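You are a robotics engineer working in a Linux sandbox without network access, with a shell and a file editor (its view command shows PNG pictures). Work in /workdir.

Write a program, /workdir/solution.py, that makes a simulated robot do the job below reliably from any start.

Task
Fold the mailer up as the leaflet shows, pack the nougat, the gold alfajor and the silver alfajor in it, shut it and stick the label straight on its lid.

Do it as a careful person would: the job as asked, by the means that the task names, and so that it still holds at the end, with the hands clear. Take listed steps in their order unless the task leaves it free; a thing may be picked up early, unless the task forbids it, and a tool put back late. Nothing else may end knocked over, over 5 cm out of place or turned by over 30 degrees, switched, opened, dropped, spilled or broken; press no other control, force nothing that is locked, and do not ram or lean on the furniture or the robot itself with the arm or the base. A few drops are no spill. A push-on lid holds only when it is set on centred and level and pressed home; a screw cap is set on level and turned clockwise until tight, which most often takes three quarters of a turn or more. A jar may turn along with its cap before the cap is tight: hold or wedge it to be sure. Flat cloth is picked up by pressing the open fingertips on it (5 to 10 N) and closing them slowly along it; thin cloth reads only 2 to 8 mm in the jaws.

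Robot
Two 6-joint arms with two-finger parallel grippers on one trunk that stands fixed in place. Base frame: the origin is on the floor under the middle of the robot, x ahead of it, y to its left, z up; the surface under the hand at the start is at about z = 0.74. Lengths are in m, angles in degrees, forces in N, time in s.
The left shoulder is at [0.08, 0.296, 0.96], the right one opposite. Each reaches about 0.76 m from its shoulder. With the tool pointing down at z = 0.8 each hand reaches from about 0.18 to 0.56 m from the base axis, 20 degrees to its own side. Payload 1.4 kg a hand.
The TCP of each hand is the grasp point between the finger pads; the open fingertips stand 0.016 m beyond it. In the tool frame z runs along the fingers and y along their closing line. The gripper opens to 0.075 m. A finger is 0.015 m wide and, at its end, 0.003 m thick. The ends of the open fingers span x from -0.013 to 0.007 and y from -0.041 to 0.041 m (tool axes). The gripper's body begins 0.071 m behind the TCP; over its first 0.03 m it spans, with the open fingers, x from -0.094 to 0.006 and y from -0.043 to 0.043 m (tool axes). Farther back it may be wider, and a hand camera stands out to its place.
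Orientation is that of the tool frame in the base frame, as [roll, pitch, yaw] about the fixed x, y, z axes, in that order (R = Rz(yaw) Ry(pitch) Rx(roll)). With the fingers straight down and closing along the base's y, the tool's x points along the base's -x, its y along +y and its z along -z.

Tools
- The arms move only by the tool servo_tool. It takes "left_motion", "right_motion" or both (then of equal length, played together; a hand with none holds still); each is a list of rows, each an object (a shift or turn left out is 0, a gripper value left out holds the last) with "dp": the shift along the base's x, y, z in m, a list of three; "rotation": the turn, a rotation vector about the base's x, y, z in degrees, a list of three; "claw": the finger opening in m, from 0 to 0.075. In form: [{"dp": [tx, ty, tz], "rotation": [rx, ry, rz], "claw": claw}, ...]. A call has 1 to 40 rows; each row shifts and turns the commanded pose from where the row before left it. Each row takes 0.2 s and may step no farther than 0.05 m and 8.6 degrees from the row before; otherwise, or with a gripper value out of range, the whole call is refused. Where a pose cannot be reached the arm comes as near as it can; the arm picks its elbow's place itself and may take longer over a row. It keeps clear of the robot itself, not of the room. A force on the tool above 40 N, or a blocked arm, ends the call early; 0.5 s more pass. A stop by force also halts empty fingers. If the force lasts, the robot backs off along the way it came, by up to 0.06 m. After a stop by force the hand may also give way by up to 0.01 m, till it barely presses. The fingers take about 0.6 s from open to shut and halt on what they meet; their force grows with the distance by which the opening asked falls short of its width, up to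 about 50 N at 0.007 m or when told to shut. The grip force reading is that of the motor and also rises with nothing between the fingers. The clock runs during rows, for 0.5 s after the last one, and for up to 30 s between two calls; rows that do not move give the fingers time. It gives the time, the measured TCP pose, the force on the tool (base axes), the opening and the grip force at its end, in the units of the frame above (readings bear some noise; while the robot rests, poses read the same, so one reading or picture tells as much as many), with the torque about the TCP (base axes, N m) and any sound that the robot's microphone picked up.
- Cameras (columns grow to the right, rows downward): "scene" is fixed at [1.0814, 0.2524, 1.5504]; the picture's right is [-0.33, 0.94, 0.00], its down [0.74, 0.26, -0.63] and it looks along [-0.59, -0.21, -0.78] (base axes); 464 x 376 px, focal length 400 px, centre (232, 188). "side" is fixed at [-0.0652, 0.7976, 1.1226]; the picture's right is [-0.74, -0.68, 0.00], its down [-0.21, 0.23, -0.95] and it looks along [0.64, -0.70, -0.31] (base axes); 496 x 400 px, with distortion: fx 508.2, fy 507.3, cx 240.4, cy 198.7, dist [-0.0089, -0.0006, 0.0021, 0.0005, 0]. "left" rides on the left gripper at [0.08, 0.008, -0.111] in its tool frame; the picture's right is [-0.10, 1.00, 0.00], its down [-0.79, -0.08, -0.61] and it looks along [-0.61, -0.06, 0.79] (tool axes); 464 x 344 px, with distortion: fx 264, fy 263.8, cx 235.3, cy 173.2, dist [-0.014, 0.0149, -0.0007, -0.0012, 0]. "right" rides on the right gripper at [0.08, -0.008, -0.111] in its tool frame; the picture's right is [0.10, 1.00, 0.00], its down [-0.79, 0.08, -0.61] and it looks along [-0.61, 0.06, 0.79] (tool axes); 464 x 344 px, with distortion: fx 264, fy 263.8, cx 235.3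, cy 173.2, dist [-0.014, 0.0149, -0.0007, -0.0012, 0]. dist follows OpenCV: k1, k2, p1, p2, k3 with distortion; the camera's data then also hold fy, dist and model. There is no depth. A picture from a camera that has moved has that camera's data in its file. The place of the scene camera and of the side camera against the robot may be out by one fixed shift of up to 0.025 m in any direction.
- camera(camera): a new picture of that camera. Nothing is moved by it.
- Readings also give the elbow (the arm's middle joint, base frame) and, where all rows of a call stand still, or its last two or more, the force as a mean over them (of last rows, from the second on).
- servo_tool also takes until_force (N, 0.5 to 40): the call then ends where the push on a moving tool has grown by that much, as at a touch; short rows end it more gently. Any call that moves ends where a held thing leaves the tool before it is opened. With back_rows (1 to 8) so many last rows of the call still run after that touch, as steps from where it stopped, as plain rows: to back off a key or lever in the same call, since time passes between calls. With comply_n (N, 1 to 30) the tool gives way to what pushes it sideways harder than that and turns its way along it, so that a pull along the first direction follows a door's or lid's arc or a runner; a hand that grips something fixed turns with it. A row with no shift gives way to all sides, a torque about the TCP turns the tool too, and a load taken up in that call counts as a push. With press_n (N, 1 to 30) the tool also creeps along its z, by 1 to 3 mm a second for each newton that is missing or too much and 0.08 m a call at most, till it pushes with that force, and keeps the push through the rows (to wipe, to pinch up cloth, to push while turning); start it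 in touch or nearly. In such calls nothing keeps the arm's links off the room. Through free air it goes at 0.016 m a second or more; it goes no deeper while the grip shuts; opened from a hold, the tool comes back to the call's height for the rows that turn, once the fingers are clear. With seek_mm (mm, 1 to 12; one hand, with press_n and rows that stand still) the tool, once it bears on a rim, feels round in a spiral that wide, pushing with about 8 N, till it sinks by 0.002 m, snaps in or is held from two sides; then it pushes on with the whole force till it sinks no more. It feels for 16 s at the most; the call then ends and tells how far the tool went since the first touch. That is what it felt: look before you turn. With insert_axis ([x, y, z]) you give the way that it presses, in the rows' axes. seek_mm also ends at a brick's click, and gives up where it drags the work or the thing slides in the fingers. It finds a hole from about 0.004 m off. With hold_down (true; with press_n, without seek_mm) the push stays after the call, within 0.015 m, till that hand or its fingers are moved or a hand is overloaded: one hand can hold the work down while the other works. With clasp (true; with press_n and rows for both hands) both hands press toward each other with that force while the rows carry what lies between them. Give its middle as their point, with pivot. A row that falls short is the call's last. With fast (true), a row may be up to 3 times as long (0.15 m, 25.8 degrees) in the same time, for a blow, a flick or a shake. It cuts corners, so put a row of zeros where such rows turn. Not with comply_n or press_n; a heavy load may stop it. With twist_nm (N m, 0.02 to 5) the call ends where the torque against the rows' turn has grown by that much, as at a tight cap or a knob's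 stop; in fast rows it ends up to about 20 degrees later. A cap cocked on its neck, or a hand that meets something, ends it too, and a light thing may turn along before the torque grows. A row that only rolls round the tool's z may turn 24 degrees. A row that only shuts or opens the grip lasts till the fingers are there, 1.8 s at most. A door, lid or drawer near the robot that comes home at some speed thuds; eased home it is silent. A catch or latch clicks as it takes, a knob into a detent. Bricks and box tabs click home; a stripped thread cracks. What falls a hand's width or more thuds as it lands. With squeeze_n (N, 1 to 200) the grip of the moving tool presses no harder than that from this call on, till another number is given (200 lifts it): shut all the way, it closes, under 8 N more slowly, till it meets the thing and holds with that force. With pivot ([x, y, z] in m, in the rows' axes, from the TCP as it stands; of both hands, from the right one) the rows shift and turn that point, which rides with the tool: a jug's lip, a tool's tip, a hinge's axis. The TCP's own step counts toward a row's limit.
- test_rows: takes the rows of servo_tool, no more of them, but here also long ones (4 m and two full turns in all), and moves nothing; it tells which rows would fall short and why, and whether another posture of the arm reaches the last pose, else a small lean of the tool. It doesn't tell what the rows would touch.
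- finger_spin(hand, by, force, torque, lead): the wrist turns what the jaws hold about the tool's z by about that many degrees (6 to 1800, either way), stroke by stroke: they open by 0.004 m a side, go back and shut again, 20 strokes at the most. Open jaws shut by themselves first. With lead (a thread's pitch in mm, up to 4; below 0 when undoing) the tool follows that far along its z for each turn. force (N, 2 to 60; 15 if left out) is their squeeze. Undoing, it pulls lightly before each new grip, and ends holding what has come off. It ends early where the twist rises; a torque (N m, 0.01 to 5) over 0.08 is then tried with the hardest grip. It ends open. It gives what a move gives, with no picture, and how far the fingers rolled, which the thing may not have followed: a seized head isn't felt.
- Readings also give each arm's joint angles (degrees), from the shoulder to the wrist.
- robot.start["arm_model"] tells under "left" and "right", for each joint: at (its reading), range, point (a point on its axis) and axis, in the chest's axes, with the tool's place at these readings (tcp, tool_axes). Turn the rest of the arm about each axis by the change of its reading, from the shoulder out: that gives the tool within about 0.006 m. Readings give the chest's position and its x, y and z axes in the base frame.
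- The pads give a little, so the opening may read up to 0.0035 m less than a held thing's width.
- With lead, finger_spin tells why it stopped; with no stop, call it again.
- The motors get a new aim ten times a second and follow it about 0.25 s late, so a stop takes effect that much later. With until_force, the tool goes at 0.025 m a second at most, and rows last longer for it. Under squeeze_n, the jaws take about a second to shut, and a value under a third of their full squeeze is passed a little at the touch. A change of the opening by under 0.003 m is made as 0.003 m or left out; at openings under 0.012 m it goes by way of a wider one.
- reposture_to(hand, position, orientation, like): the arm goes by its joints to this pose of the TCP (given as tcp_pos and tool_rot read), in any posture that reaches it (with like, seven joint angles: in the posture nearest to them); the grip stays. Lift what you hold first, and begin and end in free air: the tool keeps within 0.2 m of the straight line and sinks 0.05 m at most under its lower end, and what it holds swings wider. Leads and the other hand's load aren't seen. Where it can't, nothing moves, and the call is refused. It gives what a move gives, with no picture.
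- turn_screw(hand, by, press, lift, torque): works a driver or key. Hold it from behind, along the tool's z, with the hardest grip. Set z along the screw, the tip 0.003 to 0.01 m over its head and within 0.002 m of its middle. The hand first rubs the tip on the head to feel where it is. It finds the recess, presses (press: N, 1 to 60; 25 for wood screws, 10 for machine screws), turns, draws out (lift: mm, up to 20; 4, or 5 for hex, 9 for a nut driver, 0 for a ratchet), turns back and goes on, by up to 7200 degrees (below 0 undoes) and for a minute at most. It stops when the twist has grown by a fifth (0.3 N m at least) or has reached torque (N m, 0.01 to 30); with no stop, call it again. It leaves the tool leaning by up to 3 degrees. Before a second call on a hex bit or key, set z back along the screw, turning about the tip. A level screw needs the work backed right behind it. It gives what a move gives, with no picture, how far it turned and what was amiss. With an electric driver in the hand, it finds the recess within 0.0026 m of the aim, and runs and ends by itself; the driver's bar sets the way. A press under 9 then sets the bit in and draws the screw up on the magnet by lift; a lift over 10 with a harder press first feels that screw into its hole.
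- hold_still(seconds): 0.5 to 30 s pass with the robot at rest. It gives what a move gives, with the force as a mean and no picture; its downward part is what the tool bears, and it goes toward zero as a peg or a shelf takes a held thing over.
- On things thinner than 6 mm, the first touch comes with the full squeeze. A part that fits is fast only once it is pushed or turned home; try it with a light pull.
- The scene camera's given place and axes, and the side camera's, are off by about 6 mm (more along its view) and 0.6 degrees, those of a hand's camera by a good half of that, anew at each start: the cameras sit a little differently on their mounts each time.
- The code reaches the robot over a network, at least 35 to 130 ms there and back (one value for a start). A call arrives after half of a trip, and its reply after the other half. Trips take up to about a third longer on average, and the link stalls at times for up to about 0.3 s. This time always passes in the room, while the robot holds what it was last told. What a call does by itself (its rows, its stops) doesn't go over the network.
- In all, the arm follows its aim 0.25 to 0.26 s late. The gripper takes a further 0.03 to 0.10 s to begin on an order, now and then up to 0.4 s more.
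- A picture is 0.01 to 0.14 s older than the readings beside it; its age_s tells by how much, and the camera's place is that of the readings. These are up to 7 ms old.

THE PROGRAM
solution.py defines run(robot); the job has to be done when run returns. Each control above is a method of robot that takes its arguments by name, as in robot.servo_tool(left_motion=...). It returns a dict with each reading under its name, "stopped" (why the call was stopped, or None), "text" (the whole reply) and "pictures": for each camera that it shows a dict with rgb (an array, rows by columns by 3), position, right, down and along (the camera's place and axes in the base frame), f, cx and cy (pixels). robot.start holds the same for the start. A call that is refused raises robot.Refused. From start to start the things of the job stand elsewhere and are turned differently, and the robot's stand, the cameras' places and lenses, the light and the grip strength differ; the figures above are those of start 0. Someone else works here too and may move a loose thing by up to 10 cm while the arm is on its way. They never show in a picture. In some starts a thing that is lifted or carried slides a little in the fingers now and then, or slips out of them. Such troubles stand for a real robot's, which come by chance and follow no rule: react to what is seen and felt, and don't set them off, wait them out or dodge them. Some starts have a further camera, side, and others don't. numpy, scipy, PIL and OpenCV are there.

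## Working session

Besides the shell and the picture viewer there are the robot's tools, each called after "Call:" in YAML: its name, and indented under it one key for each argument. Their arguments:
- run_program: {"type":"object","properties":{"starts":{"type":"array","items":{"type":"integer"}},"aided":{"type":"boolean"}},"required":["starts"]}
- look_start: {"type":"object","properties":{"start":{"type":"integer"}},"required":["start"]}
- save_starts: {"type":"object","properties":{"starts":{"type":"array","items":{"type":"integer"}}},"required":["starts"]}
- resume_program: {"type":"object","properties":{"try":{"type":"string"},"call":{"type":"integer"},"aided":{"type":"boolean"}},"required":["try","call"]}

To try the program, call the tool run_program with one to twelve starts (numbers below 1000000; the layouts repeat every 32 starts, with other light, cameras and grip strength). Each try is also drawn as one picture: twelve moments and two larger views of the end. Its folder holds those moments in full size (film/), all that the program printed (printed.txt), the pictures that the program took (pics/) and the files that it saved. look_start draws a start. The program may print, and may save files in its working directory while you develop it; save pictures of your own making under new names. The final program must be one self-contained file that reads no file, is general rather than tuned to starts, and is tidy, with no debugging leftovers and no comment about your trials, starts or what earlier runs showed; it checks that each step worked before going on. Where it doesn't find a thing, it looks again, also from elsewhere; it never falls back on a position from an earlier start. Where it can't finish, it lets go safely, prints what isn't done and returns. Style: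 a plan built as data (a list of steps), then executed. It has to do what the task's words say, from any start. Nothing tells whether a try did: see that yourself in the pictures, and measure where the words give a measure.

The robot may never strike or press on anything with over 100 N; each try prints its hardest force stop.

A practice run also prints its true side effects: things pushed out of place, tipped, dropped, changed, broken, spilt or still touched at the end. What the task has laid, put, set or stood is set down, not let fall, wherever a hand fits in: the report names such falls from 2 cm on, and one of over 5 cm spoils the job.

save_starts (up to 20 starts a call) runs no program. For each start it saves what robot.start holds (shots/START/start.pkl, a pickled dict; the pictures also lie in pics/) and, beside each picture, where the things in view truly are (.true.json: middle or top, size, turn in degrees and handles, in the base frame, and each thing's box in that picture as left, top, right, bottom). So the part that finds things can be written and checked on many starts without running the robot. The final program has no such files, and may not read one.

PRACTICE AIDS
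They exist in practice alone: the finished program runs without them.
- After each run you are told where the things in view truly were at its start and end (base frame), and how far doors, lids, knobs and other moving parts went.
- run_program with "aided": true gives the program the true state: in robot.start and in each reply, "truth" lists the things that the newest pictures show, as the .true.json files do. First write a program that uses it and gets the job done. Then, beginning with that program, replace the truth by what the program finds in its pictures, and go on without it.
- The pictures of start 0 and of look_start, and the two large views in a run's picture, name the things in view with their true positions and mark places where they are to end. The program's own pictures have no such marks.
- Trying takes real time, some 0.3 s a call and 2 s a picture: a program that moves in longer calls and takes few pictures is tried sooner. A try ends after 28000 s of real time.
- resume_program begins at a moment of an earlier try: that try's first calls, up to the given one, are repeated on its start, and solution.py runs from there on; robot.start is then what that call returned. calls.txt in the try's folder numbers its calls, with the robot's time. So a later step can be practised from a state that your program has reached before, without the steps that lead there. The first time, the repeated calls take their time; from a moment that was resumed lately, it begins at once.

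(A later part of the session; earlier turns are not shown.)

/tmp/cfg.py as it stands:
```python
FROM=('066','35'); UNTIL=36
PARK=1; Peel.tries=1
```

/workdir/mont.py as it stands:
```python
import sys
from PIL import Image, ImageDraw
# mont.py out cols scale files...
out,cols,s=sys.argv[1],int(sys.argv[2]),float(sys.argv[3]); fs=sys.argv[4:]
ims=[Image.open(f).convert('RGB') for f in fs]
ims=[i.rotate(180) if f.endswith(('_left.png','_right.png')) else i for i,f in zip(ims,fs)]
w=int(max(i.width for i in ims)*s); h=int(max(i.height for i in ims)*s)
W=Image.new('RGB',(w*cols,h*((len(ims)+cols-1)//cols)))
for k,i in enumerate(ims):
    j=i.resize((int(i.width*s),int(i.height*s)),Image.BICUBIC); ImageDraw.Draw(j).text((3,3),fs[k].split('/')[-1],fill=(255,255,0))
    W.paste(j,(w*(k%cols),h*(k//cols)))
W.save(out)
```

```bash
cd /workdir; wc -l src/*.py exp/steps.py exp/drive.py devhead.py; cat go.sh build.sh; ls runs | tail -5; ls runs/068_start14 runs/068_start14/pics
```

```text
   187 src/a_geom.py
   143 src/b_model.py
   314 src/c_vision.py
   298 src/d_robot.py
   100 src/e_calib.py
   184 src/f_plan.py
   115 src/g_job.py
   478 src/h_fold.py
   138 src/i_pack.py
   244 src/j_shut.py
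    44 src/k_label.py
    16 exp/steps.py
    26 exp/drive.py
   123 devhead.py
  2410 total
#!/bin/bash
# go.sh UNTIL [RUN STATE] : build the driver
cd /workdir
if [ -z "$2" ]; then echo "FROM=None; UNTIL=$1" > /tmp/cfg.py; else echo "FROM=('$2','$3'); UNTIL=$1" > /tmp/cfg.py; grep -H "== saved $3 " runs/$2_start*/printed.txt; fi
echo "$EXTRA" >> /tmp/cfg.py
./build.sh exp/steps.py /tmp/cfg.py exp/drive.py
#!/bin/bash
# build.sh exp/x.py : dev build
cd /workdir; cat src/*.py devhead.py "$@" > solution.py; python3 -c "import ast;ast.parse(open('solution.py').read())"
064_start14
065_start14
066_start14
067_start14
068_start14
runs/068_start14:
calls.txt
film
film.png
pics
printed.txt
solution.py
state_36.pkl
state_parked.pkl

runs/068_start14/pics:
600_right.json
600_right.png
604_scene.json
604_scene.png
605_left.json
605_left.png
606_right.json
606_right.png
610_scene.json
610_scene.png
611_side.json
611_side.png
612_left.json
612_left.png
613_right.json
613_right.png
616_scene.json
616_scene.png
617_side.json
617_side.png
618_left.json
618_left.png
619_right.json
619_right.png
621_scene.json
621_scene.png
622_side.json
622_side.png
623_left.json
623_left.png
624_right.json
624_right.png
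626_scene.json
626_scene.png
627_side.json
627_side.png
628_left.json
628_left.png
629_right.json
629_right.png
631_scene.json
631_scene.png
632_side.json
632_side.png
633_left.json
633_left.png
634_right.json
634_right.png
636_scene.json
636_scene.png
637_side.json
637_side.png
638_left.json
638_left.png
639_right.json
639_right.png
```

```bash
cd /workdir; cat src/k_label.py; cat exp/steps.py; cat exp/drive.py
```

```text
# ---------------------------------------------------------------- the label

LABEL_LENGTH, LABEL_WIDTH = 0.085, 0.055


class Peel:
    """Pinches the end of the label that juts out from the feeder and peels the label off."""

    tries, OPENING, BITE = 3, 0.022, 0.018
    name, ignores = "label", ("label",)

    def done(self, job):
        return any(hand.carries == "label" for hand in job.rig.hands.values())

    def ways(self, job):
        return [(hand, flip) for hand in (job.rig.right,) for flip in (1, -1)]

    def ranges(self, job, hand, flip):
        return {"aim": (-80, 0, 80), "dip": (8, 8, 14), "v": (-0.015, 0, 0.015)}

    def script(self, job, p, hand, flip):
        label = job.label
        axes = rot(EZ, p["aim"]) @ rot(EY, p["dip"]) @ np.array([flip * EY, flip * EZ, EX]).T
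        tip = np.stack(np.broadcast_arrays(self.BITE - LABEL_LENGTH / 2 - 0.007 * np.abs(np.sin(np.radians(p["aim"]))), p["v"], 0), -1)
        around = Stop(label @ tool_at(tip, axes, EZ * TIP), self.OPENING, touch=("label feeder",))
        shut, along = around.but(claw=0.0), label[:3, 0]
        stops = [("start", around.but(-along * 0.03)), ("around", around), ("shut", shut), ("peel", shut.but(EZ * 0.01)), ("peel", shut.but(EZ * 0.025)),
                 ("peel", shut.but(EZ * 0.05)), ("peel", shut.but(EZ * 0.1))]
        return [Moment(phase, job.mailer, {hand: stop}) for phase, stop in stops]

    def run(self, job, script, hand, flip):
        script, rig = script(), job.rig
        job.play(script, "around", 0.04)
        rig.settle([hand], 0.001, 2)
        shots(job)  #dev
        job.play(script, "shut", 0.02)
        rig.grip(hand, 0.0)
        shots(job)  #dev
        hand.carries, hand.grip = "label", inv(hand.tool()) @ job.label
        for m in script[3:]:  #dev
            job.play([m], "peel", 0.03)  #dev
            shots(job)  #dev
def span(side,*values): return sorted(SIDES[side]*v for v in values)
ON_BASE=Press("base",(-0.03,0.04),(-0.2,0.2))
def front_ear(side): return Carry(side+" front ear",None,((-0.108,-0.102,-0.095),span(side,0.1,0.108,0.118)),span(side,-50,0,20),(0,25),{side+" front ear":FULL_FOLD},72,ON_BASE)
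def back_ear(side): return [Pry(side+" back ear",None,(0.075,0.085,0.098),(56,46,38),40),
   Carry(side+" back ear",None,((0.075,0.088,0.105),span(side,0.095,0.1,0.105)),span(side,-135,-90,-45),(22,32),{side+" back ear":FULL_FOLD},72)]
def by_ear(side,peak,enough,keep): return Carry(side+" back ear",side,((0.085,0.095,0.105),span(side,0.098,0.103,0.11)),span(side,-150,-45),(0,),{"back":peak,side+" back ear":88},enough,keep=keep)
def pack(name,side,place): return [Drag(name,side),Pick(name,side),Put(name,side,place)]
def steps(near,far): return [Slide(),
       Pry("front",None,(0.025,0.04,0.06),(48,40,32),33),
       Carry("front",None,((-0.1,-0.09,-0.08),(-0.06,0.06)),(-50,0,50),(22,32),{"front":FULL_FOLD},72),
       front_ear("left"),front_ear("right"),*back_ear(far),*back_ear(near),
       Hold(far,Press("base",(-0.04,0.03),span(far,0.14,0.22))),by_ear(near,62,22,False),by_ear(near,91,80,True),Release(far),Roll(far),Release(near),Keep(far),Roll(near),Shift(far),Release(far),
       *pack('nougat','left',(0.004,-0.036,0)),*pack('gold alfajor','right',(0.004,0.022,0)),*pack('silver alfajor','right',(0.004,0.022,0.018)),Keep('right',(-0.025,-0.015,0),(30,45,55),[Flap.PEAK]),Shift('right'),Flap(),Release('right'),Wings(),Enter(),Tuck(),Peel()
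       ]
def steps_of(job): return steps(*(("left","right") if job.mailer.frame[1,3]>0.0 else ("right","left")))
TRIES=1
TRIES=1

FORCE=globals().get('FORCE',())
def run(robot):
    if FROM is None:
        rig=Rig(Counted(robot)); job=Job(rig); T=all_truth(rig.robot)
        job.mailer=calibrate(rig); true_fixtures(job,T); save(job,'0'); first=0
    else:
        job=load(robot,'/workdir/runs/%s_start%d/state_%s.pkl'%(FROM[0],start_number(),FROM[1])); first=int(FROM[1])
    job.edge=job.mailer.frame[0,3]-EDGES[start_number()%32] if not hasattr(job,'edge') else job.edge
    if not hasattr(job,'sides'): job.sides=('left','right') if job.mailer.frame[1,3]>0 else ('right','left')
    if globals().get('ANCHOR'): job.rig.anchor(job.rig.right)
    if not hasattr(job,'label'): job.label=job.fixtures.pop('label')[0]@pose(r=rot(EZ,90))
    if globals().get('PARK'): job.travel({h:parked(h) for h in job.rig.hands.values()}); save(job,'parked')
    STEPS=steps(*job.sides)
    for k in range(first,min(UNTIL,len(STEPS))):
        WATCH[:]=[getattr(STEPS[k],'name','')]
        try:
            for attempt in range(1 if isinstance(STEPS[k],Roll) else getattr(STEPS[k],'tries',TRIES)):
                if not (k in FORCE and attempt==0) and STEPS[k].done(job): break
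                STEPS[k].perform(job) if hasattr(STEPS[k],'perform') else job.perform(STEPS[k])
            if not STEPS[k].done(job): raise Unfinished('not done')
        except Unfinished as e: print('UNFINISHED',k,e); break
        save(job,str(k+1))

EDGES=[.112,.112,.104,.1,.11,.132,.126,.18,.166,.166,.202,.146,.206,.118,.162,.116,.13,.148,.13,.1,.106,.148,.132,.134,.178,.152,.136,.138,.19,.13,.124,.142]
```

```bash
cd /workdir; cat runs/068_start14/printed.txt | cut -c1-220 | tail -40; P=runs/068_start14/pics; python3 mont.py /tmp/m.png 4 0.9 $P/610_scene.png $P/611_side.png $P/613_right.png $P/612_left.png $P/616_scene.png $P/617_side.png $P/619_right.png $P/629_right.png $P/631_scene.png $P/632_side.png $P/634_right.png $P/639_right.png
```

```text
== saved parked call 528 sim 1144 real 8 {'servo_tool': [2, 8, 0, 1144]}
PLAN Peel label ['right', 1] cost 0.12 worst 0.00 1 aim=55.5 dip=8.28 v=-0.000507 call 528
  look [(0, 0), (276, 306), (46, 59)] err 1.0 1.8 0.2 lid 93/92 flap 85/? Lt 88/95 Li 90/86 Llidw 87/88 Rlidw 85/?
  around  r off[-1 -1 1] F[0.6 0.6 0.4] Li86 Llidw88 Lt95 lid92 labe[0.549, -0.16, 0.815] M[0.438, -0.012, 0.741] 6
   label {'centre': [0.549, -0.16, 0.815], 'size': [0.055, 0.085, 0.0], 'yaw': -93.0, 'tilt': 0, 'foot_top_z': [0.815, 0.816]} [0.0716, 0.0218]
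  shut    r off[2 3 2] F[-1.9 -1.6 -1.4] Llidw88 Lt95 lid92 labe[0.55, -0.155, 0.82]
   label {'centre': [0.55, -0.155, 0.82], 'size': [0.055, 0.085, 0.0], 'yaw': -93.0, 'tilt': 5, 'foot_top_z': [0.817, 0.823]} [0.0716, 0.002]
  peel    r off[ 1 3 -6] F[-2.4 -2.1 0.2] Llidw88 Lt95 lid92 labe[0.549, -0.155, 0.821]
   label {'centre': [0.549, -0.155, 0.821], 'size': [0.055, 0.085, 0.0], 'yaw': -93.0, 'tilt': 5, 'foot_top_z': [0.818, 0.824]} [0.0716, 0.002]
  peel    r off[ -2  4 -18] F[-2.8 -2.6 2.9] Llidw88 Lt95 lid92 labe[0.546, -0.155, 0.823]
   label {'centre': [0.546, -0.155, 0.823], 'size': [0.055, 0.085, 0.0], 'yaw': -94.0, 'tilt': 6, 'foot_top_z': [0.818, 0.827]} [0.0716, 0.002]
  peel    r off[ -7  3 -37] F[-2.5 -2.6 6.8] Llidw88 Lt95 lid92 labe[0.541, -0.156, 0.827]
   label {'centre': [0.541, -0.156, 0.827], 'size': [0.055, 0.085, 0.0], 'yaw': -93.0, 'tilt': 9, 'foot_top_z': [0.819, 0.834]} [0.0716, 0.0013]
  peel    r off[ 0 -2 1] F[0.8 0.8 0.7] Llidw88 Lt95 lid92 labe[0.547, -0.16, 0.914]
   label {'centre': [0.547, -0.16, 0.914], 'size': [0.055, 0.085, 0.0], 'yaw': -91.0, 'tilt': 13, 'foot_top_z': [0.904, 0.924]} [0.0716, 0.0003]
== saved 36 call 565 sim 1170 real 57 {'servo_tool': [12, 34, 0, 1170], 'camera': [27, 19, 27, 0]}
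```

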